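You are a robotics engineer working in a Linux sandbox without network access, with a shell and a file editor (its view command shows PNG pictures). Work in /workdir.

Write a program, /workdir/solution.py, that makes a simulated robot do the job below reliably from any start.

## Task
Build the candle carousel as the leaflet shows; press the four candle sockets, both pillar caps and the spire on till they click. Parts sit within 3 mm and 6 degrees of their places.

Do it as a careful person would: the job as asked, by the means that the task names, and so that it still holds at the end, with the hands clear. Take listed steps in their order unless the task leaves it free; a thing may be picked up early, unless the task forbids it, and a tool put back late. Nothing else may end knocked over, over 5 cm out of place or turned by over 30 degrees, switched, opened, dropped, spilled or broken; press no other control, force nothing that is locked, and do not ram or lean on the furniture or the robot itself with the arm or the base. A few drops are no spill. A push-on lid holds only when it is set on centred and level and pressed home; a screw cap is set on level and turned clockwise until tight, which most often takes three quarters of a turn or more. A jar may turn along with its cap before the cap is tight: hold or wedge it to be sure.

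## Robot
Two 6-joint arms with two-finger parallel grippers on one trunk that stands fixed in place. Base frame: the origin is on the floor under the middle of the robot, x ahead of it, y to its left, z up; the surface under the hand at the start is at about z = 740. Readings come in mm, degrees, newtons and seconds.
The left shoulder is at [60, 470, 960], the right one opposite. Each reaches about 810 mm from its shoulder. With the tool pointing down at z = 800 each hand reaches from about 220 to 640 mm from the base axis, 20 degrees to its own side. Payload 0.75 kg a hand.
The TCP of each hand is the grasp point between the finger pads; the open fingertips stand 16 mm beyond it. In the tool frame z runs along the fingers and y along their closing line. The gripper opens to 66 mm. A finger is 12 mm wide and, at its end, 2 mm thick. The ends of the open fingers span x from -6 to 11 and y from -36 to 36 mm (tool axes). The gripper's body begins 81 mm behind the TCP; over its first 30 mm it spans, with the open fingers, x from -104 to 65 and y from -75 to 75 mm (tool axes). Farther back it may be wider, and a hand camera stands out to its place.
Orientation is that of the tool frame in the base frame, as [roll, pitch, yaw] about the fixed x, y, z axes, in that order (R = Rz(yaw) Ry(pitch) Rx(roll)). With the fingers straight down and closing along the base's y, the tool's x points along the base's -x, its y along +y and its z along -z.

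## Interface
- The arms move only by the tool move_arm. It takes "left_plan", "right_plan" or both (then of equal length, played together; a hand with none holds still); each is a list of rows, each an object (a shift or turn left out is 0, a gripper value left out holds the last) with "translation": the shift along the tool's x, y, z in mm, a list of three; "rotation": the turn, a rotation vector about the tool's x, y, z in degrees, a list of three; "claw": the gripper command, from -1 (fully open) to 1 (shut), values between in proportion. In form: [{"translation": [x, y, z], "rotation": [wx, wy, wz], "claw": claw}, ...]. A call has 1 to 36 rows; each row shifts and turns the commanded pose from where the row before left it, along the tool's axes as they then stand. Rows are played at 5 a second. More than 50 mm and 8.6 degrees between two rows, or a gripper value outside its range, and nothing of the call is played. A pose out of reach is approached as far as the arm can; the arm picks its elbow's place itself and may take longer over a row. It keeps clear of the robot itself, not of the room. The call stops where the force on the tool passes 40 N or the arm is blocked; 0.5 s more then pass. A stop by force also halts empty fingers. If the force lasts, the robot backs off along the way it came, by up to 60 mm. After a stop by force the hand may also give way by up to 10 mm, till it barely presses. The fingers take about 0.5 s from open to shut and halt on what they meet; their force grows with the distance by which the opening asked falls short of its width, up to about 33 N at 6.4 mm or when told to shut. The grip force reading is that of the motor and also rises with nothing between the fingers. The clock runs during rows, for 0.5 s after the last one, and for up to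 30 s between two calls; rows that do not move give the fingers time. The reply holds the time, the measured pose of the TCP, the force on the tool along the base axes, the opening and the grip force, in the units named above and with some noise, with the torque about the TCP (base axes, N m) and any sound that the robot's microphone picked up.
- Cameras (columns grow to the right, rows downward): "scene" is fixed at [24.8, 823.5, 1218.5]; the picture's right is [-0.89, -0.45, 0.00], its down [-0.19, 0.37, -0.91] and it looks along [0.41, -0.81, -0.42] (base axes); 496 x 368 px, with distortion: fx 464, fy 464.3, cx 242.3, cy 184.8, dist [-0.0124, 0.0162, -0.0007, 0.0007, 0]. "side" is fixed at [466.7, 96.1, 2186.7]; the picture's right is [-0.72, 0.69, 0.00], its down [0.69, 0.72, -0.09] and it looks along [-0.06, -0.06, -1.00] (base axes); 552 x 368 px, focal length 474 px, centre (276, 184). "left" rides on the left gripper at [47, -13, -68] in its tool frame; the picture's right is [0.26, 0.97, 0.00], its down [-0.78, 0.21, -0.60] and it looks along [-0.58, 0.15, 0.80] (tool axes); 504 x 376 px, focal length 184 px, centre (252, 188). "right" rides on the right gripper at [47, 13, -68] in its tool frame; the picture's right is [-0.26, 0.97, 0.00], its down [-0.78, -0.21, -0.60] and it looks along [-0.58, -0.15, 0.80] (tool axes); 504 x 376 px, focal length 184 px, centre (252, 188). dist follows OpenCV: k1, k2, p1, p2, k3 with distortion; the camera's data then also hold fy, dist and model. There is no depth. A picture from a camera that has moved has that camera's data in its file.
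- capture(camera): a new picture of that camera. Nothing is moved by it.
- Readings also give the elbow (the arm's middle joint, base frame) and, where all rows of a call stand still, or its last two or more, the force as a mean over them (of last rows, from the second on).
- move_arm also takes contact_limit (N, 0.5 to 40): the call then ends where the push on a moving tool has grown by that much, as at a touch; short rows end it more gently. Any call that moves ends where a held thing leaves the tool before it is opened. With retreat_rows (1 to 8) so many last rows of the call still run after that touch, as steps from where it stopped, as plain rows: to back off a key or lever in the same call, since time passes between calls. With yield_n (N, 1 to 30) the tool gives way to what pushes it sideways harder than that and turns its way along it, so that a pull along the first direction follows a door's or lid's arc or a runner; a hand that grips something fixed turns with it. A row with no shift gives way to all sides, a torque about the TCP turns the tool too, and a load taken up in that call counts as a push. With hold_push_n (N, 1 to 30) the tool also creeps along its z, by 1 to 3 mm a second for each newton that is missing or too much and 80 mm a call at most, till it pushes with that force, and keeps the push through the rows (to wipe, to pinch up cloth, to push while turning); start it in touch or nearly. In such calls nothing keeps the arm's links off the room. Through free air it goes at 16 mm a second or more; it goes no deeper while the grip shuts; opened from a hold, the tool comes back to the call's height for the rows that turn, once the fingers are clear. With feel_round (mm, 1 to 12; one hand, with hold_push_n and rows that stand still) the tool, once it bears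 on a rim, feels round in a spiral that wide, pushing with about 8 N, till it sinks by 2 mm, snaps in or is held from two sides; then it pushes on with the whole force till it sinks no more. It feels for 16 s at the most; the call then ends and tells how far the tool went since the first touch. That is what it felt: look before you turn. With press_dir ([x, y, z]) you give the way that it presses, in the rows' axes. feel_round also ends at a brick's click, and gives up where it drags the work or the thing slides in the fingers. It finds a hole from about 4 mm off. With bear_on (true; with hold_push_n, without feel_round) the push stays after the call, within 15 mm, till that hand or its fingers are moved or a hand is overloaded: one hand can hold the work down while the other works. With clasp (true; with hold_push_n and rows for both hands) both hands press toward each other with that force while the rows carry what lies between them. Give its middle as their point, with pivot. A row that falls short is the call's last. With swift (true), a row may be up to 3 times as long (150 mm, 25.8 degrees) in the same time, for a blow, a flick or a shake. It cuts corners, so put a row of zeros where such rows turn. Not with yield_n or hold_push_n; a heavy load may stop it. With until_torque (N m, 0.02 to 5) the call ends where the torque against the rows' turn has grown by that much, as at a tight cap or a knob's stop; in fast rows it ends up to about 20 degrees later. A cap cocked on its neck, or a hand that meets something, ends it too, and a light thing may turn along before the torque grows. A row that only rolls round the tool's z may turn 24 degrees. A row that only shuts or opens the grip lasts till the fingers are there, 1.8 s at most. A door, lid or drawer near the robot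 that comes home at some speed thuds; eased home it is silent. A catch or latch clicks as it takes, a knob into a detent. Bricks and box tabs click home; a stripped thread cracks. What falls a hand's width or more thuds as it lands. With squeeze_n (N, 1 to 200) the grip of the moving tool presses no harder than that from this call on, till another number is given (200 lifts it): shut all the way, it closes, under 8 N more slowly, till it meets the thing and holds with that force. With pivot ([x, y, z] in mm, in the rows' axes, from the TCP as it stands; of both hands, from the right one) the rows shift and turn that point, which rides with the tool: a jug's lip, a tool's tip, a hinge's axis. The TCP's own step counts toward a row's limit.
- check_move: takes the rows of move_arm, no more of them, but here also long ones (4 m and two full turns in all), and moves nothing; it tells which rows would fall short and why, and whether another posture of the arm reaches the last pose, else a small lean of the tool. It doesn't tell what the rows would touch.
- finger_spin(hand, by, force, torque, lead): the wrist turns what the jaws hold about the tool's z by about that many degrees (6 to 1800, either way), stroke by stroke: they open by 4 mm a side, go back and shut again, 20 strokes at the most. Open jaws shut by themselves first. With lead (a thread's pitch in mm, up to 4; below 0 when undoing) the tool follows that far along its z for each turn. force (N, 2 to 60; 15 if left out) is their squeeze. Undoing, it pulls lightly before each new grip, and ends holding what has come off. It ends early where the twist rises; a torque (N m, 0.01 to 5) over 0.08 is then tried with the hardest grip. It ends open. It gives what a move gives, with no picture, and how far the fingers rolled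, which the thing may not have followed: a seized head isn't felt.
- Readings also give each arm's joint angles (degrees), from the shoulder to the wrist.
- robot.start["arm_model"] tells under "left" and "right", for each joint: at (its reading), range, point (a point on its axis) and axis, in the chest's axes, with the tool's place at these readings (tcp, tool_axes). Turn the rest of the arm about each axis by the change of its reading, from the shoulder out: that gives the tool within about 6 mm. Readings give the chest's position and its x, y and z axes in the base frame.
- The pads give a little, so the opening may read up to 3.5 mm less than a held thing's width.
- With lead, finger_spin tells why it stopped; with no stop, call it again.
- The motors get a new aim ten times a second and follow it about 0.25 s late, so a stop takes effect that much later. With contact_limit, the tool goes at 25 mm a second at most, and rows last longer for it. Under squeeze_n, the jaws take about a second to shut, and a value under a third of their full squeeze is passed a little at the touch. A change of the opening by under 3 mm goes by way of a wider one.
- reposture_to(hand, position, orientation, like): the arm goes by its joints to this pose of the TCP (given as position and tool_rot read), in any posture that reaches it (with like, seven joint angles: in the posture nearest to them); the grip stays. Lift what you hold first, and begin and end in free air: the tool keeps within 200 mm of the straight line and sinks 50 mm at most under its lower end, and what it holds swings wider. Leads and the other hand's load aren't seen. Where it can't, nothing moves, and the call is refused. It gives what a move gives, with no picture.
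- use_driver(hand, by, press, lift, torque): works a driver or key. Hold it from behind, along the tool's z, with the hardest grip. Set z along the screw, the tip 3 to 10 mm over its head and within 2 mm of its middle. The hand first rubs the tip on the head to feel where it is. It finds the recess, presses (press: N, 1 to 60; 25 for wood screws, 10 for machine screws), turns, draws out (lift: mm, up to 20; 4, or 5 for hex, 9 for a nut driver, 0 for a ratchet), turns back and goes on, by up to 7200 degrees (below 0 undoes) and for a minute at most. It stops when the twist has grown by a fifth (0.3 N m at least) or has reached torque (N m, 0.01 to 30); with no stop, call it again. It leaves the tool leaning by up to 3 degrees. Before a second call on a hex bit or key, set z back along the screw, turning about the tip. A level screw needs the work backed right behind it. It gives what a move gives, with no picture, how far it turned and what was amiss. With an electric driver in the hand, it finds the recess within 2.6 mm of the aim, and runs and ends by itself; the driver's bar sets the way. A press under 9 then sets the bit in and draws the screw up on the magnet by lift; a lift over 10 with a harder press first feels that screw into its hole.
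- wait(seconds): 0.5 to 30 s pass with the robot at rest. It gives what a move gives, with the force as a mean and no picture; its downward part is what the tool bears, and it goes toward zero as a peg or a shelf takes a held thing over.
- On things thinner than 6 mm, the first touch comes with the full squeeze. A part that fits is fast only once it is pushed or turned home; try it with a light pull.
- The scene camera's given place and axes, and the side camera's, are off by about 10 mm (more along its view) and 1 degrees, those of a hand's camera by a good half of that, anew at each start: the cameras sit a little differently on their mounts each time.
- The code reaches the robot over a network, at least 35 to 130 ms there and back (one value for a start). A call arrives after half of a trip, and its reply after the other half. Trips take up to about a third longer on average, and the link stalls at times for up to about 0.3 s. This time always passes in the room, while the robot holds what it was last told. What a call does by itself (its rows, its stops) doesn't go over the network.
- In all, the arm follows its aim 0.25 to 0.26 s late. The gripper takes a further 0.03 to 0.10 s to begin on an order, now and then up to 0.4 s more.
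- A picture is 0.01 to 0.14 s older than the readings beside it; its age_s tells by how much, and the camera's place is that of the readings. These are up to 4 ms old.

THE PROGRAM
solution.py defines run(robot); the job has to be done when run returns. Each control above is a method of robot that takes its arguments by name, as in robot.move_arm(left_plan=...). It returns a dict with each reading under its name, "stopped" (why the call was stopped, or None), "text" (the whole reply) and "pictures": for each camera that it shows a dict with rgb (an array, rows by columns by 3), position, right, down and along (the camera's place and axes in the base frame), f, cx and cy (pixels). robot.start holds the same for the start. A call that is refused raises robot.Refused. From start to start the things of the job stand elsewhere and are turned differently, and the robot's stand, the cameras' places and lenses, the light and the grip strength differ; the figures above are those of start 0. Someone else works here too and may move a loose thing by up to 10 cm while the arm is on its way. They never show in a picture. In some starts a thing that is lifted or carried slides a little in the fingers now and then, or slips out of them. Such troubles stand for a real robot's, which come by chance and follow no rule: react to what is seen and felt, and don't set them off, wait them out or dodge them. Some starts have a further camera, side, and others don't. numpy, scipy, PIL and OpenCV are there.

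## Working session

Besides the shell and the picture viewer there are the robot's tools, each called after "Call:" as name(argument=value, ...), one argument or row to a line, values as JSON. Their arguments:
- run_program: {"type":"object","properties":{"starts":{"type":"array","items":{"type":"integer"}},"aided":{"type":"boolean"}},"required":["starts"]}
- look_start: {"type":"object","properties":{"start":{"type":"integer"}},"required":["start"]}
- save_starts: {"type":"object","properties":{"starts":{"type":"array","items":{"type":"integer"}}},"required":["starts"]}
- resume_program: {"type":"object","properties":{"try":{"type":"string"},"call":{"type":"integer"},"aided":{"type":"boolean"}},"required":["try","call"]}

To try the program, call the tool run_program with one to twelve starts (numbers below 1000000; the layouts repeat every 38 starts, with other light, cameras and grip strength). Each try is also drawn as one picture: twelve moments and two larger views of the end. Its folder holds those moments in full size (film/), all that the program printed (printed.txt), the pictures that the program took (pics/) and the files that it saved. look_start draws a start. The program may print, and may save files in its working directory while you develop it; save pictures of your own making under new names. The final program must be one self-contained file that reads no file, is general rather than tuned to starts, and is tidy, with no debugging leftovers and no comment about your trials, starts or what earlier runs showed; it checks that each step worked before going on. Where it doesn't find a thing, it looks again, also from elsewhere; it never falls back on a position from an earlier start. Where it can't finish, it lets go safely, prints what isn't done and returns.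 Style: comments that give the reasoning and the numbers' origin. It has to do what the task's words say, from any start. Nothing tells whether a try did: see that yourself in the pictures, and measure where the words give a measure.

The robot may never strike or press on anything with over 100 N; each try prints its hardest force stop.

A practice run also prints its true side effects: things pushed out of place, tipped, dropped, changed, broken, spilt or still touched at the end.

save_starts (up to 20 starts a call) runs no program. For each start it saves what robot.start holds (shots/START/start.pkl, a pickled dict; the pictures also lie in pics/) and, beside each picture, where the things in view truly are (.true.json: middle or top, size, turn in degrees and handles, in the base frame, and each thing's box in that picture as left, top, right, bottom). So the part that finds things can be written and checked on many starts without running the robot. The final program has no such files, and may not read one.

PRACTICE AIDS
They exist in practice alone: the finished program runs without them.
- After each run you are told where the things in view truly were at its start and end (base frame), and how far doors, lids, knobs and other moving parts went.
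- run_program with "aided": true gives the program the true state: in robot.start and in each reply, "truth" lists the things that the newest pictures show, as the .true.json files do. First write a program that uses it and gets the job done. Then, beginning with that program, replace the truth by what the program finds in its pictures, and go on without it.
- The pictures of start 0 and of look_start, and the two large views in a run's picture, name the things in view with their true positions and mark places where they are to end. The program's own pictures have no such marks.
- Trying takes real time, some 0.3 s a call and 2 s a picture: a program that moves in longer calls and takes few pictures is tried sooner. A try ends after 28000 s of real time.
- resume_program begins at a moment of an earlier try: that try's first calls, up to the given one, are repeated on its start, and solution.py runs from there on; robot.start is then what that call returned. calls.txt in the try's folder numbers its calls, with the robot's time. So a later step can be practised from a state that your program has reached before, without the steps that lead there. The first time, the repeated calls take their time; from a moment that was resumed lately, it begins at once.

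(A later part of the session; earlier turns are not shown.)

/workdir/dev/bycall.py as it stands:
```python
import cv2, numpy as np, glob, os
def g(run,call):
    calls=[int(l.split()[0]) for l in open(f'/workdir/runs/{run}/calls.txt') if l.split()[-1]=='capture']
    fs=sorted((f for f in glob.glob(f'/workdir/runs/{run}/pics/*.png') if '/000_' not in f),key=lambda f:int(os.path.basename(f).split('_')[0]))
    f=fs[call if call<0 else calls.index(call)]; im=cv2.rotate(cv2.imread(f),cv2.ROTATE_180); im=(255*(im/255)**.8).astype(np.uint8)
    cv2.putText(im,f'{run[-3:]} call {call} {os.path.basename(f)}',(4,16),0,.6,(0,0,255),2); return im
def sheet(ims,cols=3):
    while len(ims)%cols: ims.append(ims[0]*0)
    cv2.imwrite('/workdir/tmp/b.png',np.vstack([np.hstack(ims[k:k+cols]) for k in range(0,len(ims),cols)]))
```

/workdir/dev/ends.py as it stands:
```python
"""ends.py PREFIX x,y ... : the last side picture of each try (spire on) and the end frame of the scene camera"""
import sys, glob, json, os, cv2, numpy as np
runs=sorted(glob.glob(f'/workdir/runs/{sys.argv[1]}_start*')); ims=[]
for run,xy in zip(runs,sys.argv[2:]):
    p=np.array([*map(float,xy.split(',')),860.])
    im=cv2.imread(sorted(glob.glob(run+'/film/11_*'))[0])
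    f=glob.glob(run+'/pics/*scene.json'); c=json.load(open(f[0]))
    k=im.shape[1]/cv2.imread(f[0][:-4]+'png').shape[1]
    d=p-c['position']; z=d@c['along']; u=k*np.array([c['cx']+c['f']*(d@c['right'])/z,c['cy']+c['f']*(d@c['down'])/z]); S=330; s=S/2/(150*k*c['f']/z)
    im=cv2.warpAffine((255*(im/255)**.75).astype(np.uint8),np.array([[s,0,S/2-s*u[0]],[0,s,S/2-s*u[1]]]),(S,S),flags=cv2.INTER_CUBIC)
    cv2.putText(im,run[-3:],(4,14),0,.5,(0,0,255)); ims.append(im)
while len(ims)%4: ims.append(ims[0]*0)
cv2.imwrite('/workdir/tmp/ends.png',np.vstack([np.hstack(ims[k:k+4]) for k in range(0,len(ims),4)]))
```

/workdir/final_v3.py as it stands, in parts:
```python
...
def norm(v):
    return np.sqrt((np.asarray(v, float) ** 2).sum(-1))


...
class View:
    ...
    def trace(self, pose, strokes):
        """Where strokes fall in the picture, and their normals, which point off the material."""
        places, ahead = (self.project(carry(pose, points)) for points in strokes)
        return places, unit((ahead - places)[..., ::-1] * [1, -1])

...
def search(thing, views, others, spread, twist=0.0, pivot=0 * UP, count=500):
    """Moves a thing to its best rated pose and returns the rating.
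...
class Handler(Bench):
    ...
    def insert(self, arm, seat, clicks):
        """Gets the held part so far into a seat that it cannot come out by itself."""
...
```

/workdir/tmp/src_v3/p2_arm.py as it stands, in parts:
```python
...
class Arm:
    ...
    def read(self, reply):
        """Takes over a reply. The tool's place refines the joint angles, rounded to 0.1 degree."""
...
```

View /workdir/tmp/b.png

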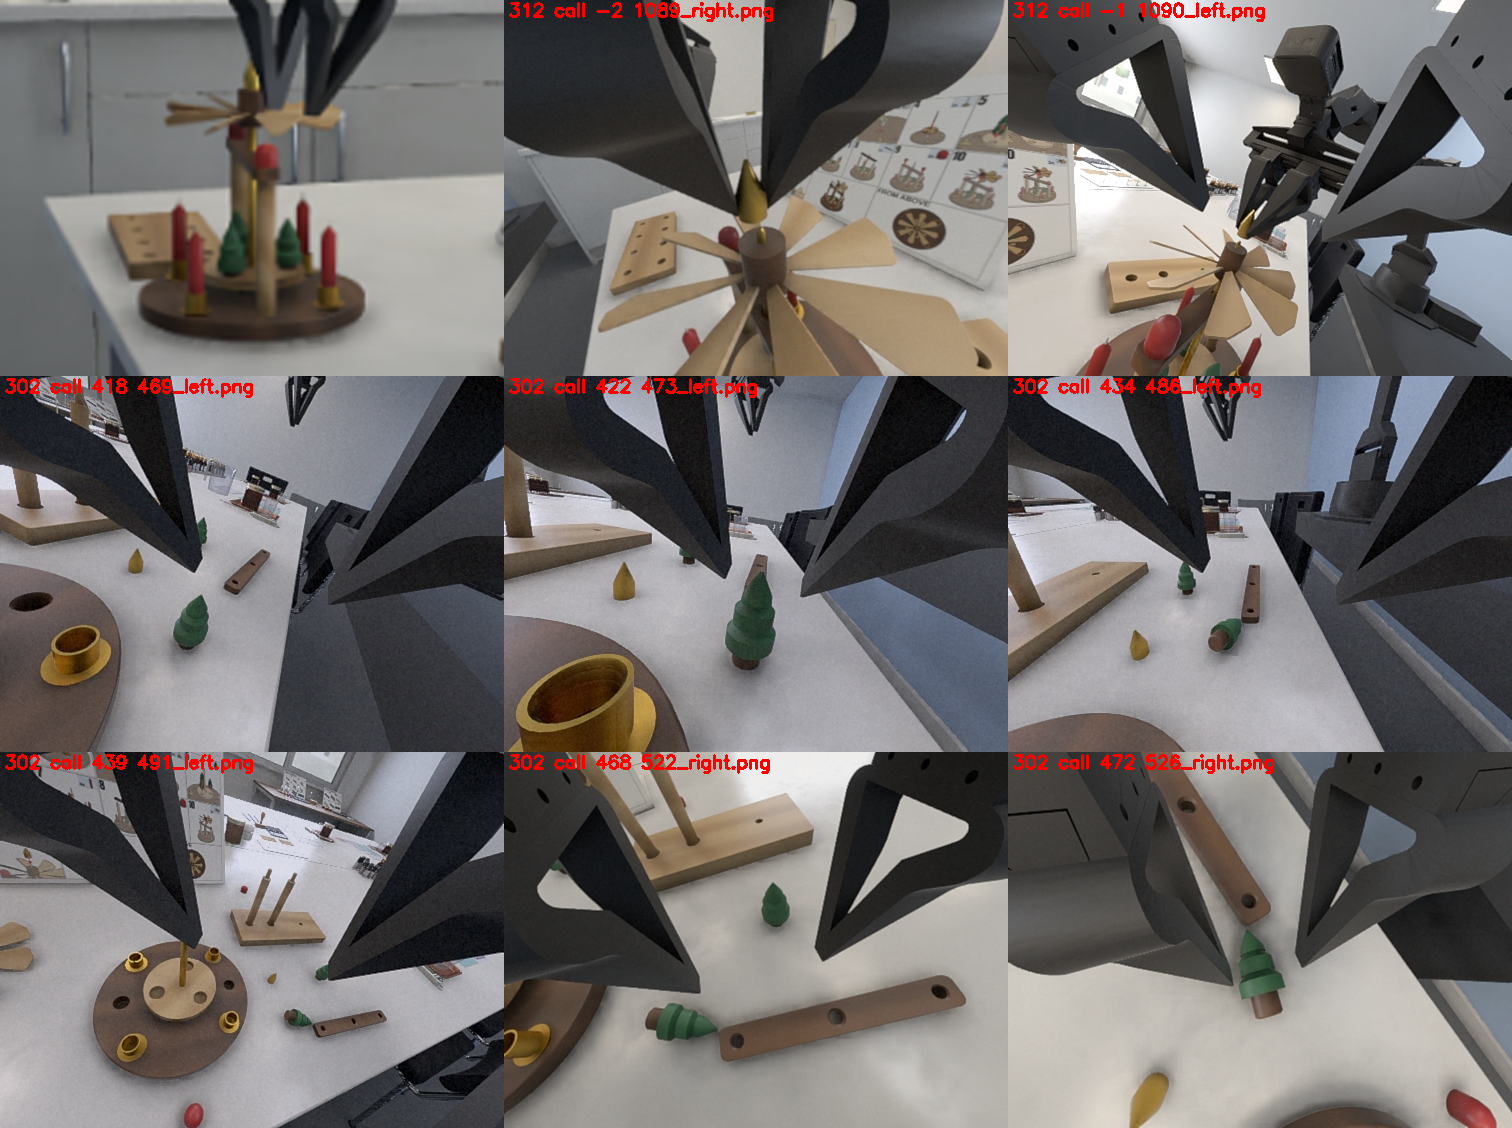

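```bash
cd /workdir && cat > solution.py <<'E'
def run(robot):
    def show(r):
        print({k: r[k] for k in r if k in ("left_position", "left_tool_rot", "left_grip_width", "left_joint angles", "stopped", "heard")})
    def look():
        r = robot.capture(camera="left")
        print([t for t in r.get("truth", []) if "tree" in str(t.get("name", t))])
    show(robot.start); look()
    robot.capture(camera="scene"); robot.capture(camera="right")
    for claw in (0.1, 0.25, 0.4, 1):
        show(robot.move_arm(left_plan=[{"claw": claw}] * 4)); look()
E
sed -n '/^TREE/,/^PILLAR/p' src/p3_shapes.py; grep -n "def set_opening" -A22 src/p2_arm.py; grep -n "def settle" -A22 src/p2_arm.py
```

```text
TREE_HOLES = ring(31.2, 23, 3)

BASE = Shape("base", ["dark"], [(0, 0), (93, 0), (99.75, 3.5), (99.75, 16.5), (98.4, 18), (0, 18)],
             holes=[(*p, 6.15) for p in SOCKET_HOLES] + [(*p, 9.1) for p in PILLAR_HOLES] + [(0, 0, 18, 11.15)],
             symmetry=np.pi)
SOCKET = Shape("candle socket", ["brass"],
               [(0, 0), (5, 0), (5, 8), (12, 8), (14, 9.9), (9, 9.9), (9, 26), (0, 26)], holes=[(0, 0, 26, 7.7)])
CANDLE = Shape("candle", ["red"], [(0, 0), (5.4, 0), (6.4, 1), (6.4, 60.4), (0.7, 68), (0.6, 73), (0, 73)])
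BUSH = Shape("bush", ["white"], [(0, 0), (9.2, 0), (10, 0.8), (10, 20), (0, 20)], holes=[(0, 0, 18.9, 4.2)])
TREE = Shape("tree", ["green"], [(0, 0), (7.85, 0), (7.85, 11.4), (12.8, 11.4), (12.8, 19.3), (10.35, 22.1),
                                 (10.35, 31), (7.7, 33.8), (7.7, 38.4), (0, 52)])
PILLAR = Shape("pillar", ["wood"],
152:    def set_opening(self, width, rows=1):
153-        """Moves the fingers alone, spread over so many rows."""
154-        self.play([self.aim] * (rows + 2), np.linspace(self.opening, width, rows + 1)[1:])
155-
156-    def inch(self, point, target, free=True):
157-        """One small pure shift that, in free air, should bring a point of the tool to a target.
158-
159-        A row that turns the tool lands a few tenths of a degree off, a pure shift does not.
160-        The shift is picked by predicting which joints it will carry out of their slack.
161-        """
162-        want, before, play = target - carry(self.pose, point), self.reading, slack(self.q)
163-        per_mm = inverse(jacobian(self.side, self.aim, origin(forward(self.side, self.aim))))[:, :3]
164-        effect = jacobian(self.side, self.q, carry(self.pose, point))[:3]
165-        step = want
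166-        for span in (10, 4, 1.6, 0.6, 0.2):
167-            steps = step + span * box_corners(*[np.linspace(-1, 1, 11)] * 3)
168-            pulls = self.pull + (steps[:, None] + SCATTER) @ per_mm.T
169-            misses = np.clip(CREEP * pulls, pulls - play, pulls + play) @ effect.T - want
170-            costs = (norm(misses * [1, 1, 0.5]) ** 2).mean(1) + (0.08 * norm(steps - want)) ** 2
171-            step = steps[costs.argmin()]
172-        shares = np.linspace(0, 1, int(norm(step) / 3) + 3)[1:, None]
173-        self.play(backward(self.side, shift(shares * step) @ forward(self.side, self.aim)))
174-        moved = abs(self.reading - before) > 0.06 * DEG + CREEP * play
181:    def settle(self, point, target, tolerance):
182-        """Inches till a point of the tool is over its target and about level with it, or is blocked."""
183-        miss = target - carry(self.pose, point)
184-        for widening in np.linspace(1, 1.8, 8):
185-            if norm(miss * [1, 1, 0.5]) < tolerance * widening:
186-                break
187-            miss = self.inch(point, target)
188-            if self.force > 17:  # friction alone reads up to 14 N
189-                self.relax()
190-                break
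191-        return miss
192-
193-    def winding(self, point, push):
194-        """How far the joints' aims have to lead for a point of the tool to push with a force vector."""
195-        return push @ jacobian(self.side, self.q, carry(self.pose, point))[:3] / STIFFNESS
196-
197-    def press(self, point, force, track, sway):
198-        """Bears down by so many N more at a point of the tool, keeping it plumb under the pose track.
199-
200-        Winding up each joint's spring, unlike a deeper aim, does not also bend the wrist.
201-        Then it sways out and in once by so many N, which frees a part that has cocked.
202-        """
203-        astray = self.q - backward(self.side, lift(origin(self.pose - track)[2]) @ track)
```

Call:
resume_program(
  try="033_start302",
  call=424,
  aided=true,
)

```text
start 302: the program ran to its end; ended at 792 s after 11 calls; force stops 0; side effects: cc tree0 is still touched; picture: runs/034_start302/film.png
truly, at the start (base frame, mm): carousel base middle [478.0, 30.0, 749.0], turned -90.0 degrees; red candle middle [343.0, 417.0, 780.0], turned -89.0 degrees; red candle middle [344.0, 361.0, 780.0], turned -89.0 degrees; red candle middle [344.0, 305.0, 780.0], turned -89.0 degrees; red candle middle [345.0, 249.0, 780.0], turned -89.0 degrees; spindle bush middle [324.0, -31.0, 750.0], turned 16.0 degrees; turntable middle [558.0, -295.0, 844.0], turned -90.0 degrees; wooden tree middle [322.0, -112.0, 766.0], turned -160.0 degrees; wooden tree middle [619.0, 5.0, 766.0], turned 88.0 degrees; wooden tree middle [414.0, -271.0, 766.0], turned 19.0 degrees; pillar middle [558.0, -150.0, 818.0], turned -90.0 degrees; pillar middle [558.0, -205.0, 818.0], turned -90.0 degrees; cross bar middle [316.0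, -284.0, 745.0], turned -93.0 degrees; carousel fan middle [497.0, 260.0, 756.0], turned 90.0 degrees; candle socket middle [287.0, 416.0, 763.0], turned -89.0 degrees; candle socket middle [288.0, 360.0, 763.0], turned -89.0 degrees
truly, at the end (base frame, mm): carousel base middle [414.0, 1.0, 749.0], turned -88.0 degrees; red candle middle [346.0, 414.0, 780.0], turned -89.0 degrees; red candle middle [347.0, 358.0, 780.0], turned -89.0 degrees; red candle middle [348.0, 302.0, 780.0], turned -89.0 degrees; red candle middle [349.0, 246.0, 780.0], turned -89.0 degrees; spindle bush middle [415.0, 1.0, 758.0], turned 11.0 degrees; turntable middle [415.0, 1.0, 852.0], turned -47.0 degrees; wooden tree middle [320.0, -112.0, 766.0], turned -159.0 degrees; wooden tree middle [619.0, 5.0, 766.0], turned 88.0 degrees; wooden tree middle [414.0, -271.0, 766.0], turned 19.0 degrees; pillar middle [558.0, -150.0, 818.0], turned -90.0 degrees; pillar middle [558.0, -205.0, 818.0], turned -90.0 degrees; cross bar middle [316.0, -284.0, 745.0], turned -93.0 degrees; carousel fan middle [497.0, 260.0, 756.0], turned 90.0 degrees; candle socket middle [355.0, 56.0, 763.0], turned -128.0 degrees; candle socket middle [469.0, 60.0, 763.0], turned 145.0 degrees
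, -103.7, 781.9], 'left_tool_rot': [-179.9, 41.9, 82.1], 'left_grip_width': 29.9, 'left_joint angles': [57.1, 52.7, 0.0, 70.4, 51.4, 34.0, -78.9]}
[{'name': 'wooden tree', 'centre': [322.0, -112.0, 766.0], 'size': [26.0, 26.0, 52.0], 'yaw': -160.0, 'tilt': 0, 'foot_top_z': [740.0, 792.0]}, {'name': 'wooden tree', 'centre': [619.0, 5.0, 766.0], 'size': [26.0, 26.0, 52.0], 'yaw': 88.0, 'tilt': 0, 'foot_top_z': [740.0, 792.0]}, {'name': 'wooden tree', 'centre': [414.0, -271.0, 766.0], 'size': [26.0, 26.0, 52.0], 'yaw': 19.0, 'tilt': 0, 'foot_top_z': [740.0, 792.0]}]
{'stopped': 'stopped in row 3 (left hand): the held thing left the tool; the commanded pose is now the measured one', 'left_position': [327.3, -103.4, 781.4], 'left_tool_rot': [179.9, 41.8, 81.9], 'left_grip_width': 34.9, 'left_joint angles': [57.1, 52.7, 0.0, 70.4, 51.2, 33.9, -78.9]}
[{'name': 'wooden tree', 'centre': [320.0, -112.0, 766.0], 'size': [26.0, 26.0, 52.0], 'yaw': -159.0, 'tilt': 0, 'foot_top_z': [740.0, 792.0]}, {'name': 'wooden tree', 'centre': [619.0, 5.0, 766.0], 'size': [26.0, 26.0, 52.0], 'yaw': 88.0, 'tilt': 0, 'foot_top_z': [740.0, 792.0]}, {'name': 'wooden tree', 'centre': [414.0, -271.0, 766.0], 'size': [26.0, 26.0, 52.0], 'yaw': 19.0, 'tilt': 0, 'foot_top_z': [740.0, 792.0]}]
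{'stopped': None, 'left_position': [327.3, -103.6, 781.7], 'left_tool_rot': [179.9, 41.9, 81.9], 'left_grip_width': 24.5, 'left_joint angles': [57.1, 52.7, 0.0, 70.4, 51.4, 33.9, -79.0]}
[{'name': 'wooden tree', 'centre': [320.0, -112.0, 766.0], 'size': [26.0, 26.0, 52.0], 'yaw': -159.0, 'tilt': 0, 'foot_top_z': [740.0, 792.0]}, {'name': 'wooden tree', 'centre': [619.0, 5.0, 766.0], 'size': [26.0, 26.0, 52.0], 'yaw': 88.0, 'tilt': 0, 'foot_top_z': [740.0, 792.0]}, {'name': 'wooden tree', 'centre': [414.0, -271.0, 766.0], 'size': [26.0, 26.0, 52.0], 'yaw': 19.0, 'tilt': 0, 'foot_top_z': [740.0, 792.0]}]
{'stopped': None, 'left_position': [327.4, -103.5, 781.5], 'left_tool_rot': [179.8, 41.8, 81.9], 'left_grip_width': 24.3, 'left_joint angles': [57.1, 52.7, 0.0, 70.4, 51.3, 33.9, -79.0]}
[{'name': 'wooden tree', 'centre': [320.0, -112.0, 766.0], 'size': [26.0, 26.0, 52.0], 'yaw': -159.0, 'tilt': 0, 'foot_top_z': [740.0, 792.0]}, {'name': 'wooden tree', 'centre': [619.0, 5.0, 766.0], 'size': [26.0, 26.0, 52.0], 'yaw': 88.0, 'tilt': 0, 'foot_top_z': [740.0, 792.0]}, {'name': 'wooden tree', 'centre': [414.0, -271.0, 766.0], 'size': [26.0, 26.0, 52.0], 'yaw': 19.0, 'tilt': 0, 'foot_top_z': [740.0, 792.0]}]
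```

```bash
cd /workdir && cp final_v3.py solution.py && cut -c1-330 runs/034_start302/printed.txt; ls runs/034_start302/pics; python - <<'E'
import sys; sys.path.insert(0,'dev')
from bycall import *
fs=sorted(glob.glob('runs/034_start302/pics/*left.png'))[-5:]
ims=[]
for f in fs:
    im=cv2.rotate(cv2.imread(f),cv2.ROTATE_180)[130:290,170:350]; im=cv2.resize((255*(im/255)**.65).astype(np.uint8),None,fx=2.6,fy=2.6,interpolation=cv2.INTER_CUBIC); cv2.putText(im,f[-12:],(4,16),0,.6,(0,0,255),2); ims.append(im)
sheet(ims)
E
```

```text
{'stopped': None, 'left_position': [327.9, -105.3, 785.3], 'left_tool_rot': [179.9, 41.9, 81.8], 'left_grip_width': 37.1, 'left_joint angles': [57.1, 52.6, 0.0, 69.8, 50.6, 34.4, -78.1]}
[{'name': 'wooden tree', 'centre': [322.0, -112.0, 766.0], 'size': [26.0, 26.0, 52.0], 'yaw': -160.0, 'tilt': 0, 'foot_top_z': [740.0, 792.0]}, {'name': 'wooden tree', 'centre': [619.0, 5.0, 766.0], 'size': [26.0, 26.0, 52.0], 'yaw': 88.0, 'tilt': 0, 'foot_top_z': [740.0, 792.0]}, {'name': 'wooden tree', 'centre': [414.0, -271.0
{'stopped': None, 'left_position': [327.1, -103.7, 781.9], 'left_tool_rot': [-179.9, 41.9, 82.1], 'left_grip_width': 29.9, 'left_joint angles': [57.1, 52.7, 0.0, 70.4, 51.4, 34.0, -78.9]}
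[{'name': 'wooden tree', 'centre': [322.0, -112.0, 766.0], 'size': [26.0, 26.0, 52.0], 'yaw': -160.0, 'tilt': 0, 'foot_top_z': [740.0, 792.0]}, {'name': 'wooden tree', 'centre': [619.0, 5.0, 766.0], 'size': [26.0, 26.0, 52.0], 'yaw': 88.0, 'tilt': 0, 'foot_top_z': [740.0, 792.0]}, {'name': 'wooden tree', 'centre': [414.0, -271.0
{'stopped': 'stopped in row 3 (left hand): the held thing left the tool; the commanded pose is now the measured one', 'left_position': [327.3, -103.4, 781.4], 'left_tool_rot': [179.9, 41.8, 81.9], 'left_grip_width': 34.9, 'left_joint angles': [57.1, 52.7, 0.0, 70.4, 51.2, 33.9, -78.9]}
[{'name': 'wooden tree', 'centre': [320.0, -112.0, 766.0], 'size': [26.0, 26.0, 52.0], 'yaw': -159.0, 'tilt': 0, 'foot_top_z': [740.0, 792.0]}, {'name': 'wooden tree', 'centre': [619.0, 5.0, 766.0], 'size': [26.0, 26.0, 52.0], 'yaw': 88.0, 'tilt': 0, 'foot_top_z': [740.0, 792.0]}, {'name': 'wooden tree', 'centre': [414.0, -271.0
{'stopped': None, 'left_position': [327.3, -103.6, 781.7], 'left_tool_rot': [179.9, 41.9, 81.9], 'left_grip_width': 24.5, 'left_joint angles': [57.1, 52.7, 0.0, 70.4, 51.4, 33.9, -79.0]}
[{'name': 'wooden tree', 'centre': [320.0, -112.0, 766.0], 'size': [26.0, 26.0, 52.0], 'yaw': -159.0, 'tilt': 0, 'foot_top_z': [740.0, 792.0]}, {'name': 'wooden tree', 'centre': [619.0, 5.0, 766.0], 'size': [26.0, 26.0, 52.0], 'yaw': 88.0, 'tilt': 0, 'foot_top_z': [740.0, 792.0]}, {'name': 'wooden tree', 'centre': [414.0, -271.0
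{'stopped': None, 'left_position': [327.4, -103.5, 781.5], 'left_tool_rot': [179.8, 41.8, 81.9], 'left_grip_width': 24.3, 'left_joint angles': [57.1, 52.7, 0.0, 70.4, 51.3, 33.9, -79.0]}
[{'name': 'wooden tree', 'centre': [320.0, -112.0, 766.0], 'size': [26.0, 26.0, 52.0], 'yaw': -159.0, 'tilt': 0, 'foot_top_z': [740.0, 792.0]}, {'name': 'wooden tree', 'centre': [619.0, 5.0, 766.0], 'size': [26.0, 26.0, 52.0], 'yaw': 88.0, 'tilt': 0, 'foot_top_z': [740.0, 792.0]}, {'name': 'wooden tree', 'centre': [414.0, -271.0
477_left.json
477_left.png
478_scene.json
478_scene.png
479_right.json
479_right.png
481_left.json
481_left.png
483_left.json
483_left.png
485_left.json
485_left.png
487_left.json
487_left.png
```

View /workdir/tmp/b.png

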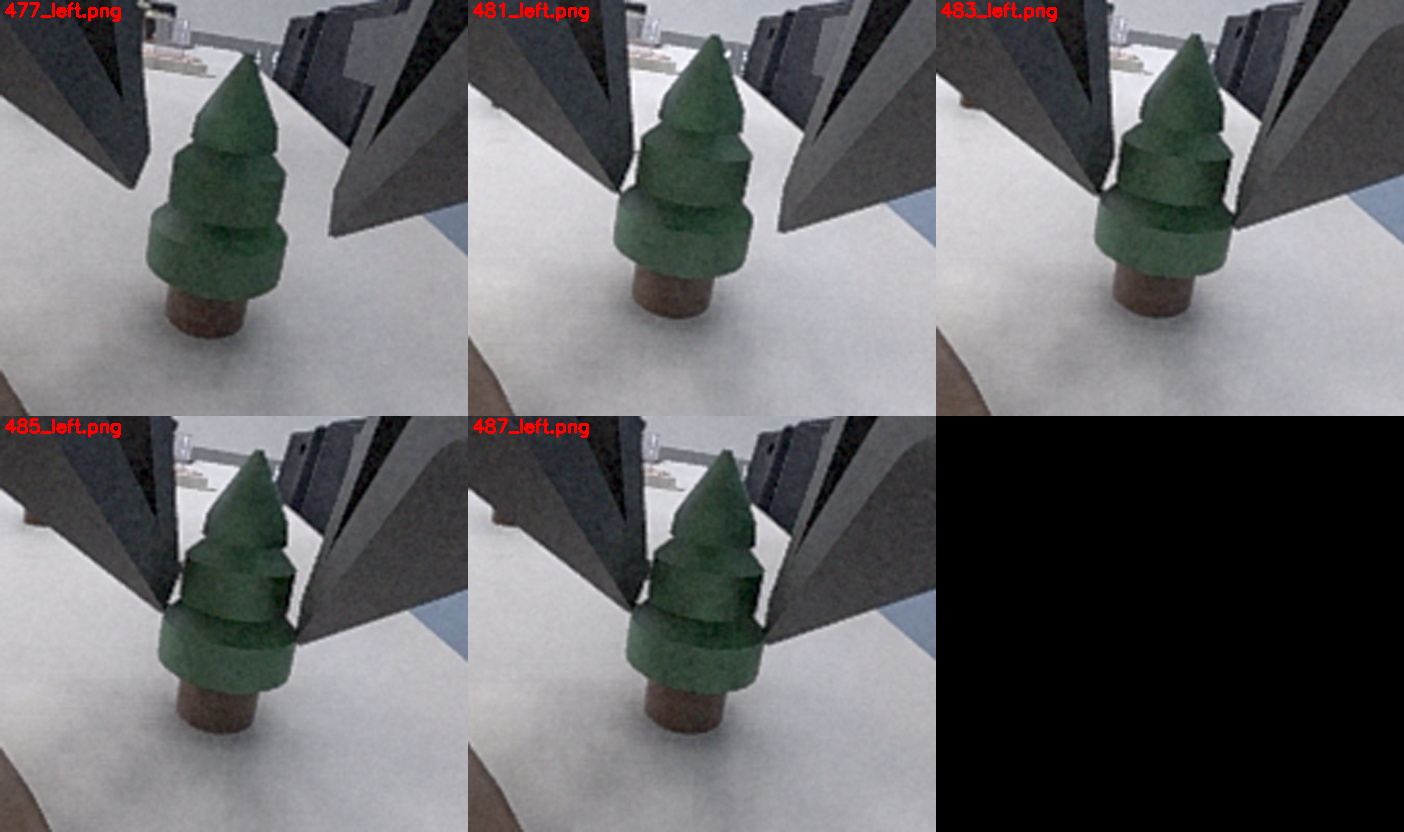

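```bash
cd /workdir && cat > solution.py <<'E'
def run(robot):
    r = robot.start
    print({k: r[k] for k in r if k in ("left_position", "left_tool_rot", "left_grip_width", "left_grip_force", "stopped", "heard")})
    r = robot.capture(camera="left")
    print([t for t in r.get("truth", []) if "tree" in str(t.get("name", t))][:1])
E
grep -n "def play" -A42 src/p2_arm.py
```

```text
109:    def play(self, aims, openings=()):
110-        """Sends joint aims as rows, one each where the rows' size limits allow."""
111-        rows, marks = [], [self.aim]
112-        for aim in np.minimum(aims, HIGHEST_AIM):
113-            stride = step_between(forward(self.side, marks[-1]), forward(self.side, aim))
114-            count = int(max(norm(stride[:3]) / 44, norm(stride[3:]) / (7.5 * DEG))) + 1
115-            marks.extend(np.linspace(marks[-1], aim, count + 1)[1:])
116-        poses = forward(self.side, marks)
117-        for before, after in zip(poses, poses[1:]):
118-            step = step_between(np.eye(4), inverse(before) @ after)
119-            rows.append({"translation": step[:3].tolist(), "rotation": (step[3:] / DEG).tolist()})
120-        for row, width in zip(rows, openings):
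121-            row["claw"] = float(np.clip(1 - 2 * width / FULL_OPENING, -1, 1))
122-        for first in range(0, len(rows), ROWS_PER_CALL):
123-            plan = rows[first:first + ROWS_PER_CALL]
124-            stopped = self.command(self.robot.move_arm, **{self.side + "_plan": plan})["stopped"]
125-            self.aim = marks[first + len(plan)]
126-            # The hardest press winds a joint up by 7 degrees; more means that rows were cut short.
127-            if stopped or (abs(self.pull) > slack(self.q) + 8 * DEG).any():
128-                for arm in self.arms:  # a stop makes the robot aim both arms where they are
129-                    arm.aim = arm.reading
130-                    arm.anchor()
131-                raise Trouble(f"the {self.side} arm did not get there: {stopped or 'it fell short'}")
132-
133-    def follow(self, path):
134-        """Moves through true joint angles, taking up each joint's slack where it reverses."""
135-        aims, last = [], self.q
136-        for q in path:
137-            moving = abs(q - last) > 0.04 * DEG
138-            self.way = np.where(moving, np.sign(q - last), self.way)
139-            last = np.where(moving, q, last)
140-            aims.append(q - self.errors[:6] - sag(q) + self.way * slack(q))
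141-        self.play(aims + aims[-1:])
142-        self.bias += self.way * slack(self.q) - self.pull
143-
144-    def line_to(self, goal, stride, start=None):
145-        """Joint angles along a straight line, about stride mm apart, easing in and out."""
146-        start = self.pose if start is None else start
147-        step = step_between(start, goal)
148-        count = int((norm(step[:3]) + 150 * norm(step[3:])) / stride) + 2
149-        shares = (1 - np.cos(np.linspace(0, np.pi, count + 1)[1:])) / 2
150-        return backward(self.side, nudged(start, shares[:, None] * step))
151-
```

Call:
resume_program(
  try="033_start302",
  call=425,
  aided=true,
)

```text
start 302: the program ran to its end; ended at 788 s after 1 calls; force stops 0; side effects: none; picture: runs/035_start302/film.png
truly, at the start (base frame, mm): carousel base middle [478.0, 30.0, 749.0], turned -90.0 degrees; red candle middle [343.0, 417.0, 780.0], turned -89.0 degrees; red candle middle [344.0, 361.0, 780.0], turned -89.0 degrees; red candle middle [344.0, 305.0, 780.0], turned -89.0 degrees; red candle middle [345.0, 249.0, 780.0], turned -89.0 degrees; spindle bush middle [324.0, -31.0, 750.0], turned 16.0 degrees; turntable middle [558.0, -295.0, 844.0], turned -90.0 degrees; wooden tree middle [322.0, -112.0, 766.0], turned -160.0 degrees; wooden tree middle [619.0, 5.0, 766.0], turned 88.0 degrees; wooden tree middle [414.0, -271.0, 766.0], turned 19.0 degrees; pillar middle [558.0, -150.0, 818.0], turned -90.0 degrees; pillar middle [558.0, -205.0, 818.0], turned -90.0 degrees; cross bar middle [316.0, -284.0, 745.0], turned -93.0 degrees; carousel fan middle [497.0, 260.0, 756.0], turned 90.0 degrees; candle socket middle [287.0, 416.0, 763.0], turned -89.0 degrees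; candle socket middle [288.0, 360.0, 763.0], turned -89.0 degrees
truly, at the end (base frame, mm): carousel base middle [414.0, 1.0, 749.0], turned -88.0 degrees; red candle middle [346.0, 414.0, 780.0], turned -89.0 degrees; red candle middle [347.0, 358.0, 780.0], turned -89.0 degrees; red candle middle [348.0, 302.0, 780.0], turned -89.0 degrees; red candle middle [349.0, 246.0, 780.0], turned -89.0 degrees; turntable middle [415.0, 1.0, 852.0], turned -47.0 degrees; wooden tree middle [342.0, -175.0, 752.0], turned -33.0 degrees; wooden tree middle [619.0, 5.0, 766.0], turned 88.0 degrees; wooden tree middle [414.0, -271.0, 766.0], turned 19.0 degrees; pillar middle [558.0, -150.0, 818.0], turned -90.0 degrees; pillar middle [558.0, -205.0, 818.0], turned -90.0 degrees; cross bar middle [316.0, -284.0, 745.0], turned -93.0 degrees; carousel fan middle [497.0, 260.0, 756.0], turned 90.0 degrees; candle socket middle [355.0, 56.0, 763.0], turned -128.0 degrees; candle socket middle [469.0, 60.0, 763.0], turned 145.0 degrees; candle socket middle [359.0, -58.0, 763.0], turned 140.0 degrees
{'stopped': None, 'left_position': [327.2, -103.4, 781.8], 'left_tool_rot': [179.9, 41.8, 81.8], 'left_grip_width': 0.0, 'left_grip_force': 25.1}
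[{'name': 'wooden tree', 'centre': [342.0, -175.0, 752.0], 'size': [26.0, 26.0, 52.0], 'yaw': -33.0, 'tilt': 102, 'foot_top_z': [728.0, 775.0]}]
```

```bash
cd /workdir && cp final_v3.py solution.py && cat > tmp/h1.py <<'E'
import glob,re,numpy as np
rows=[]
for f in sorted(glob.glob('/workdir/runs/0[123]*/trace.txt')):
    L=open(f).read().split('\n'); what=''
    for i,l in enumerate(L):
        if l.startswith(('MOVE','ASIDE','TURN')): what=l[:60]
        m=re.match(r'\s+shut (\S+) moved \[(.*)\]',l)
        if m and 'inch' in L[i-1]:
            v=np.array(m[2].split(),float); miss=np.array(re.search(r'miss \[(.*?)\]',L[i-1])[1].split(),float)
            rows.append((np.linalg.norm(v+miss),f[14:-10],i,m[1],(v+miss).round(1),L[i-1].strip(),what))
d=np.array([r[0] for r in rows]); print(len(d),np.percentile(d,[50,75,90,95,99]))
for r in sorted(rows,key=lambda r:-r[0])[:25]: print(*r[1:])
E
python tmp/h1.py; sed -n 1,108p src/p2_arm.py; sed -n 170,181p src/p2_arm.py
```

```text
1727 [1.1        1.56364876 2.08326667 2.59807621 3.86763544]
017_start138 550 14.30 [ 1.9  6.4 10.3] inch right want [2.4 1.2 4.4] step [1.9 -0.8 -2.6] miss [0.4 0.1 0.0] MOVE tree right cost 4.90 tilt 22 [649.2 -180.1 740.4] [532.
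020_start225 896 20.80 [-3.7  5.5 -0.1] inch right want [-1.4 0.8 -0.5] step [-0.2 0.5 0.4] miss [-1.3 0.7 -0.5] MOVE cross bar right cost 2.34 tilt 22 [521.6 -219.1 740.0] 
020_start215 961 20.70 [ 0.8 -5.4  0. ] inch right want [-1.1 -1.4 -5.1] step [-5.4 -6.4 -9.4] miss [0.2 -0.7 -0.5] MOVE cross bar right cost 3.16 tilt 30 [496.5 -218.0 737.7] 
016_start76 895 20.90 [-3.1  4.   0.3] inch right want [-0.4 0.7 0.5] step [0.3 0.5 0.2] miss [-0.2 0.6 0.6] MOVE cross bar right cost 5.16 tilt 38 [378.1 -257.8 738.5] 
017_start138 569 24.20 [-1.1 -0.5 -4.9] inch right want [-0.6 -0.6 -4.4] step [-0.2 -0.0 -1.3] miss [-1.1 -0.4 0.0] MOVE tree right cost 4.94 tilt 22 [649.5 -179.9 741.3] [532.
024_start230 531 7.30 [ 0.  -0.7 -4.7] inch right want [0.2 -0.7 -3.8] step [0.1 0.3 -3.2] miss [0.5 -0.5 -0.5] TURN 129.80 1.85 right 12
024_start247 572 7.30 [-1.  -0.6 -4.6] inch right want [-1.0 -0.3 -3.2] step [-2.7 1.1 -3.0] miss [-0.3 0.3 -0.8] TURN 123.43 1.23 right 12
030_start265 894 20.80 [-4.6 -0.7 -0.2] inch right want [-2.0 -2.2 -4.6] step [-6.4 -7.3 -6.8] miss [0.8 0.2 0.8] MOVE cross bar right cost 4.08 tilt 30 [328.3 -340.8 738.4] 
020_start207 533 7.00 [-1.1  0.3 -4.5] inch left want [-0.5 0.5 -2.1] step [0.4 0.4 -1.0] miss [-0.4 0.3 -1.3] TURN -84.93 0.94 left 8
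030_start263 1181 12.80 [-2.9 -3.1 -0.8] inch right want [-1.0 -1.0 -0.8] step [0.2 -0.1 0.5] miss [-0.8 -0.8 -0.8] MOVE spire right cost 3.26 tilt 50 [463.0 -455.3 746.5] [425
016_start79 662 14.50 [-1.5  0.6 -4. ] inch right want [-0.2 0.1 -3.3] step [0.1 1.3 -2.6] miss [-0.1 0.4 -0.1] MOVE pillar right cost 6.44 tilt 54 [583.5 -235.8 744.2] [48
029_start259 951 11.70 [ 4.  -0.8 -1. ] inch left want [-2.0 -1.2 -2.3] step [-1.2 -1.8 -0.2] miss [-1.9 -1.0 -2.3] MOVE candle left cost 3.93 tilt 46 [467.2 438.2 746.6] [340.
017_start130 596 19.60 [0.5 3.5 2.1] inch right want [-1.1 1.1 -4.2] step [-1.2 0.8 -4.7] miss [-0.1 -0.5 0.8] MOVE tree right cost 4.58 tilt 40 [292.5 114.0 739.8] [360.2
017_start125 554 7.00 [ 1.  -0.8  3.9] inch left want [1.7 -1.8 3.9] step [1.4 -2.3 2.2] miss [1.2 -1.4 2.2] TURN 154.65 2.66 left 12
020_start198 891 21.10 [-3.7 -1.7 -0.5] inch right want [-1.7 -0.1 -4.8] step [-6.6 -4.3 -8.2] miss [-0.6 0.1 0.3] MOVE cross bar right cost 2.98 tilt 30 [350.9 -139.6 740.3] 
019_start174 688 11.50 [0.6 1.5 3.6] inch right want [-0.6 0.1 4.3] step [2.1 1.4 5.6] miss [-0.3 -0.3 0.8] MOVE candle right cost 7.68 tilt 50 [348.8 211.2 743.2] [493
021_start181 199 16.90 [-0.4 -2.8 -2.7] inch right want [0.4 -1.3 -1.3] step [-0.1 -0.9 3.6] miss [0.2 -0.3 -0.8] MOVE candle socket right cost 2.24 tilt 22 [366.0 84.8 748.9
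018_start169 1094 12.80 [ 1.2 -2.   3.1] inch left want [-0.6 -0.5 2.0] step [-2.2 -2.0 -3.4] miss [-0.7 -0.6 2.0] MOVE spire left cost 5.63 tilt 46 [571.6 -23.5 739.8] [375.4
019_start179 911 20.90 [ 1.  -3.7  0.1] inch right want [-1.0 -2.4 -5.0] step [-5.2 -7.1 -8.4] miss [0.0 -0.5 -0.6] MOVE cross bar right cost 6.24 tilt 36 [406.0 -180.1 739.6] 
018_start165 565 7.00 [-1.9 -0.4 -3.3] inch left want [-0.8 -0.7 -2.7] step [-2.6 -2.7 -1.7] miss [-0.6 0.4 -0.6] TURN 131.52 2.01 left 12
024_start233 490 7.50 [-1.3  0.7 -3.5] inch right want [-0.3 0.2 -3.5] step [-0.7 2.6 -3.0] miss [-0.5 0.6 -0.7] MOVE turntable right cost 1.17 tilt 22 [584.5 -266.7 749.0] 
017_start116 679 7.60 [-1.7  1.6 -2.9] inch right want [-0.9 1.0 -3.0] step [-2.6 3.4 -2.1] miss [-0.4 0.2 -0.7] TURN -121.40 1.45 right 12
019_start181 611 7.60 [-0.2 -0.1 -3.7] inch right want [0.1 0.3 -2.4] step [-1.0 1.3 -2.4] miss [0.3 0.5 -0.3] TURN 130.39 1.52 right 12
017_start138 140 20.80 [-3.2 -1.3 -1.3] inch left want [-1.6 -0.2 0.3] step [-2.4 -2.8 2.5] miss [0.0 0.1 0.5] ASIDE cross bar left cost 1.87 [320.0 -19.1 739.5] [536.0 45
019_start164 565 14.60 [2.6 1.  2.3] inch right want [1.3 -0.4 -3.5] step [5.6 -1.8 1.8] miss [-0.3 0.1 1.3] MOVE pillar right cost 4.66 tilt 43 [634.6 -174.5 744.3] [41

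# ---------------------------------------------------------------------------
# One arm. Its readings are off by a fixed angle in each joint, and each joint is
# a soft spring with dry friction, so all aims are worked out joint by joint.
# ---------------------------------------------------------------------------
# Joint springs in N mm per radian. They give the 0.15 N/mm sideways and 0.7 N/mm
# downwards with which the tool yields.
STIFFNESS = np.array([43, 265, 227, 78, 37, 10.4]) * 1000
# The share of the way to its aim that a joint at rest creeps during one call.
CREEP = np.array([0.2, 0.02, 0.25, 0.05, 0.3, 0.3])
# Each call lands about 0.55 mm off along each axis; these six shifts have that spread.
SCATTER = 0.95 * np.r_[np.eye(3), -np.eye(3)]
# The ends of the shoulder's and the wrist pitch's ranges; the robot cuts a call short at an aim beyond.
HIGHEST_AIM = np.array([np.inf, 69.9, np.inf, np.inf, 125.9, np.inf]) * DEG
FULL_OPENING = 66
ROWS_PER_CALL = 36


class Trouble(Exception):
    """A step did not work out; the caller may look again and retry."""


class GiveUp(Exception):
    """The job cannot be finished."""


class Lost(Trouble):
    """A thing is not where it was thought to be."""

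    def __init__(self, thing):
        super().__init__(f"the {thing.shape.name} is not where it was")
        self.thing = thing


def shoulder_load(q):
    return max(np.sin(q[1] + 0.2), -0.3)


def sag(q):
    """How far gravity takes each joint beyond its aim."""
    return np.array([0, 0.58 + 0.88 * shoulder_load(q), 0.45, 0, 0.1, 0]) * DEG


def slack(q):
    """How far friction lets each joint stay behind, either way."""
    return np.array([0.15, 0.58 + 0.48 * shoulder_load(q), 0.45, 0.17, 0.25, 0.17]) * DEG


class Arm:
    def __init__(self, robot, side, arms):
        self.robot, self.side, self.arms = robot, side, arms
        self.errors = np.zeros(12)  # six joint offsets, then the camera's shift and turn
        self.way = np.ones(6)       # the direction in which each joint last moved
        self.bias = np.zeros(6)     # what sag() lacks in the present posture
        self.held = None
        self.grip = None            # pose of the held thing in the tool's frame
        self.clicked = False
        self.read(robot.start)
        self.aim = self.reading - sag(self.q)

    @property
    def q(self):
        return self.reading + self.errors[:6]

    @property
    def pose(self):
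        return forward(self.side, self.q)

    @property
    def pull(self):
        """How far each joint would move on if it had no friction and touched nothing."""
        return self.aim + sag(self.q) + self.bias - self.reading

    def mirrored(self, angles):
        """The robot counts its three roll joints the other way round on the left."""
        return angles * np.where(np.array(JOINT_AXES) == 2, -SIDES[self.side], 1)

    def read(self, reply):
        """Takes over a reply. The tool's place refines the joint angles, rounded to 0.1 degree."""
        q = self.mirrored(np.delete(reply[self.side + "_joint angles"], 2) * DEG)
        rotation = Rotation.from_euler("xyz", reply[self.side + "_tool_rot"], degrees=True)
        told = shift(reply[self.side + "_position"]) @ spin(rotation.as_rotvec())
        noise = np.r_[[0.08] * 3, [0.06 * DEG] * 3, [0.03 * DEG] * 6]
        slopes = np.r_[jacobian(self.side, q, origin(told)), np.eye(6)]
        misses = np.r_[step_between(forward(self.side, q), told), np.zeros(6)]
        self.reading = q + np.linalg.lstsq(slopes / noise[:, None], misses / noise, rcond=None)[0]
        self.opening, self.force = reply[self.side + "_grip_width"], norm(reply[self.side + "_force"])
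        self.pinching = reply[self.side + "_grip_force"] > 5 and self.opening > 2.5  # no part is thinner

    def command(self, control, **arguments):
        """Calls one of the robot's controls. The idle arm is read too, since it creeps."""
        reply = control(**arguments)
        for arm in self.arms:
            arm.read(reply)
        for sound in re.findall(r"snap|click|pop", str(reply.get("heard"))):
            self.clicked = sound != "pop"  # a pop is a click that has come undone
        return reply

    def anchor(self):
        """Rows are relative, so this tells the robot our aim outright: stay where you are."""
        aim = self.reading - sag(self.q)
        pose = forward(self.side, aim)
        with contextlib.suppress(self.robot.Refused):
            self.command(self.robot.reposture_to, hand=self.side, position=origin(pose).tolist(),
                         orientation=Rotation.from_matrix(pose[:3, :3]).as_euler("xyz", degrees=True).tolist(),
                         like=np.insert(self.mirrored(aim) / DEG, 2, 0).tolist())
            self.aim, self.bias = aim, np.zeros(6)

            costs = (norm(misses * [1, 1, 0.5]) ** 2).mean(1) + (0.08 * norm(steps - want)) ** 2
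            step = steps[costs.argmin()]
        shares = np.linspace(0, 1, int(norm(step) / 3) + 3)[1:, None]
        self.play(backward(self.side, shift(shares * step) @ forward(self.side, self.aim)))
        moved = abs(self.reading - before) > 0.06 * DEG + CREEP * play
        self.way = np.where(moved, np.sign(self.reading - before), self.way)
        if free:  # a joint that has moved is at one end of its slack, and no joint is beyond an end
            self.bias += 0.6 * (np.where(moved, self.way * play, self.pull.clip(-play, play)) - self.pull)
        TRACE("    inch", self.side, "want", want, "step", step, "miss", target - carry(self.pose, point))
        return target - carry(self.pose, point)

    def settle(self, point, target, tolerance):
```

```bash
cd /workdir && cat > solution.py <<'E'
def run(robot):
    def show(n, r):
        print(n, [r[k] for k in ("clock", "left_position", "left_grip_width", "left_joint angles", "left_force", "stopped")])
    show("start", robot.start); print(robot.start["text"][:300])
    show("wait", robot.wait(seconds=0.5))
    show("wait", robot.wait(seconds=2))
    show("still", robot.move_arm(left_plan=[{"translation": [0, 0, 0]}] * 2))
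    show("wider", robot.move_arm(left_plan=[{"claw": -0.3}] * 2))
    show("narrower", robot.move_arm(left_plan=[{"claw": -0.1}] * 2))
    show("narrower", robot.move_arm(left_plan=[{"claw": 0.05}] * 2))
E
```

```text
(no output)
```

Call:
resume_program(
  try="033_start302",
  call=424,
  aided=true,
)

```text
start 302: the program ran to its end; ended at 794 s after 6 calls; force stops 0; side effects: none; picture: runs/036_start302/film.png
truly, at the start (base frame, mm): carousel base middle [478.0, 30.0, 749.0], turned -90.0 degrees; red candle middle [343.0, 417.0, 780.0], turned -89.0 degrees; red candle middle [344.0, 361.0, 780.0], turned -89.0 degrees; red candle middle [344.0, 305.0, 780.0], turned -89.0 degrees; red candle middle [345.0, 249.0, 780.0], turned -89.0 degrees; spindle bush middle [324.0, -31.0, 750.0], turned 16.0 degrees; turntable middle [558.0, -295.0, 844.0], turned -90.0 degrees; wooden tree middle [322.0, -112.0, 766.0], turned -160.0 degrees; wooden tree middle [619.0, 5.0, 766.0], turned 88.0 degrees; wooden tree middle [414.0, -271.0, 766.0], turned 19.0 degrees; pillar middle [558.0, -150.0, 818.0], turned -90.0 degrees; pillar middle [558.0, -205.0, 818.0], turned -90.0 degrees; cross bar middle [316.0, -284.0, 745.0], turned -93.0 degrees; carousel fan middle [497.0, 260.0, 756.0], turned 90.0 degrees; candle socket middle [287.0, 416.0, 763.0], turned -89.0 degrees; candle socket middle [288.0, 360.0, 763.0], turned -89.0 degrees
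truly, at the end (base frame, mm): carousel base middle [414.0, 1.0, 749.0], turned -88.0 degrees; red candle middle [346.0, 414.0, 780.0], turned -89.0 degrees; red candle middle [347.0, 358.0, 780.0], turned -89.0 degrees; red candle middle [348.0, 302.0, 780.0], turned -89.0 degrees; red candle middle [349.0, 246.0, 780.0], turned -89.0 degrees; turntable middle [415.0, 1.0, 852.0], turned -47.0 degrees; wooden tree middle [322.0, -112.0, 766.0], turned -160.0 degrees; wooden tree middle [619.0, 5.0, 766.0], turned 88.0 degrees; wooden tree middle [414.0, -271.0, 766.0], turned 19.0 degrees; pillar middle [558.0, -150.0, 818.0], turned -90.0 degrees; pillar middle [558.0, -205.0, 818.0], turned -90.0 degrees; cross bar middle [316.0, -284.0, 745.0], turned -93.0 degrees; carousel fan middle [497.0, 260.0, 756.0], turned 90.0 degrees; candle socket middle [355.0, 56.0, 763.0], turned -128.0 degrees; candle socket middle [469.0, 60.0, 763.0], turned 145.0 degrees; candle socket middle [359.0, -58.0, 763.0], turned 140.0 degrees
start [785.7, [327.9, -105.3, 785.3], 37.1, [57.1, 52.6, 0.0, 69.8, 50.6, 34.4, -78.1], [-0.5, -0.3, 1.2], None]
clock: 785.7
left_position: [327.9, -105.3, 785.3]
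left_tool_rot: [179.9, 41.9, 81.8]
left_force: [-0.5, -0.3, 1.2]
left_torque: [0.07, 0.11, -0.13]
left_grip_width: 37.1
left_grip_force: 0.0
left_joint angles: [57.1, 52.6, 0.0, 69.8, 50.6, 34.4, -78.1]
left_elbow: [209.1, 238.9, 1094.8]
right_posit
wait [786.8, [327.6, -104.8, 783.9], 37.1, [57.1, 52.7, 0.0, 69.9, 50.7, 34.4, -78.3], [0.9, -1.0, 1.1], None]
wait [789.4, [327.5, -104.4, 783.3], 37.1, [57.1, 52.7, 0.0, 70.0, 50.7, 34.3, -78.3], [0.6, 0.2, 1.1], None]
still [790.4, [327.4, -104.2, 783.1], 37.1, [57.1, 52.7, 0.0, 70.0, 50.7, 34.3, -78.3], [-1.0, 0.3, 1.3], None]
wider [791.6, [327.2, -103.7, 781.9], 43.0, [57.1, 52.7, 0.0, 70.3, 51.1, 34.1, -78.4], [1.8, -1.8, 1.2], None]
narrower [792.6, [327.4, -102.8, 781.2], 36.0, [57.1, 52.7, 0.0, 70.3, 50.7, 34.1, -78.4], [-1.4, 1.3, 0.2], None]
narrower [793.8, [327.4, -102.7, 781.0], 30.9, [57.1, 52.7, 0.0, 70.3, 50.7, 34.1, -78.4], [0.4, -1.4, 0.6], None]
```

```bash
cd /workdir && cp final_v3.py solution.py && cat runs/036_start302/printed.txt
```

```text
start [785.7, [327.9, -105.3, 785.3], 37.1, [57.1, 52.6, 0.0, 69.8, 50.6, 34.4, -78.1], [-0.5, -0.3, 1.2], None]
clock: 785.7
left_position: [327.9, -105.3, 785.3]
left_tool_rot: [179.9, 41.9, 81.8]
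left_force: [-0.5, -0.3, 1.2]
left_torque: [0.07, 0.11, -0.13]
left_grip_width: 37.1
left_grip_force: 0.0
left_joint angles: [57.1, 52.6, 0.0, 69.8, 50.6, 34.4, -78.1]
left_elbow: [209.1, 238.9, 1094.8]
right_posit
wait [786.8, [327.6, -104.8, 783.9], 37.1, [57.1, 52.7, 0.0, 69.9, 50.7, 34.4, -78.3], [0.9, -1.0, 1.1], None]
wait [789.4, [327.5, -104.4, 783.3], 37.1, [57.1, 52.7, 0.0, 70.0, 50.7, 34.3, -78.3], [0.6, 0.2, 1.1], None]
still [790.4, [327.4, -104.2, 783.1], 37.1, [57.1, 52.7, 0.0, 70.0, 50.7, 34.3, -78.3], [-1.0, 0.3, 1.3], None]
wider [791.6, [327.2, -103.7, 781.9], 43.0, [57.1, 52.7, 0.0, 70.3, 51.1, 34.1, -78.4], [1.8, -1.8, 1.2], None]
narrower [792.6, [327.4, -102.8, 781.2], 36.0, [57.1, 52.7, 0.0, 70.3, 50.7, 34.1, -78.4], [-1.4, 1.3, 0.2], None]
narrower [793.8, [327.4, -102.7, 781.0], 30.9, [57.1, 52.7, 0.0, 70.3, 50.7, 34.1, -78.4], [0.4, -1.4, 0.6], None]
```

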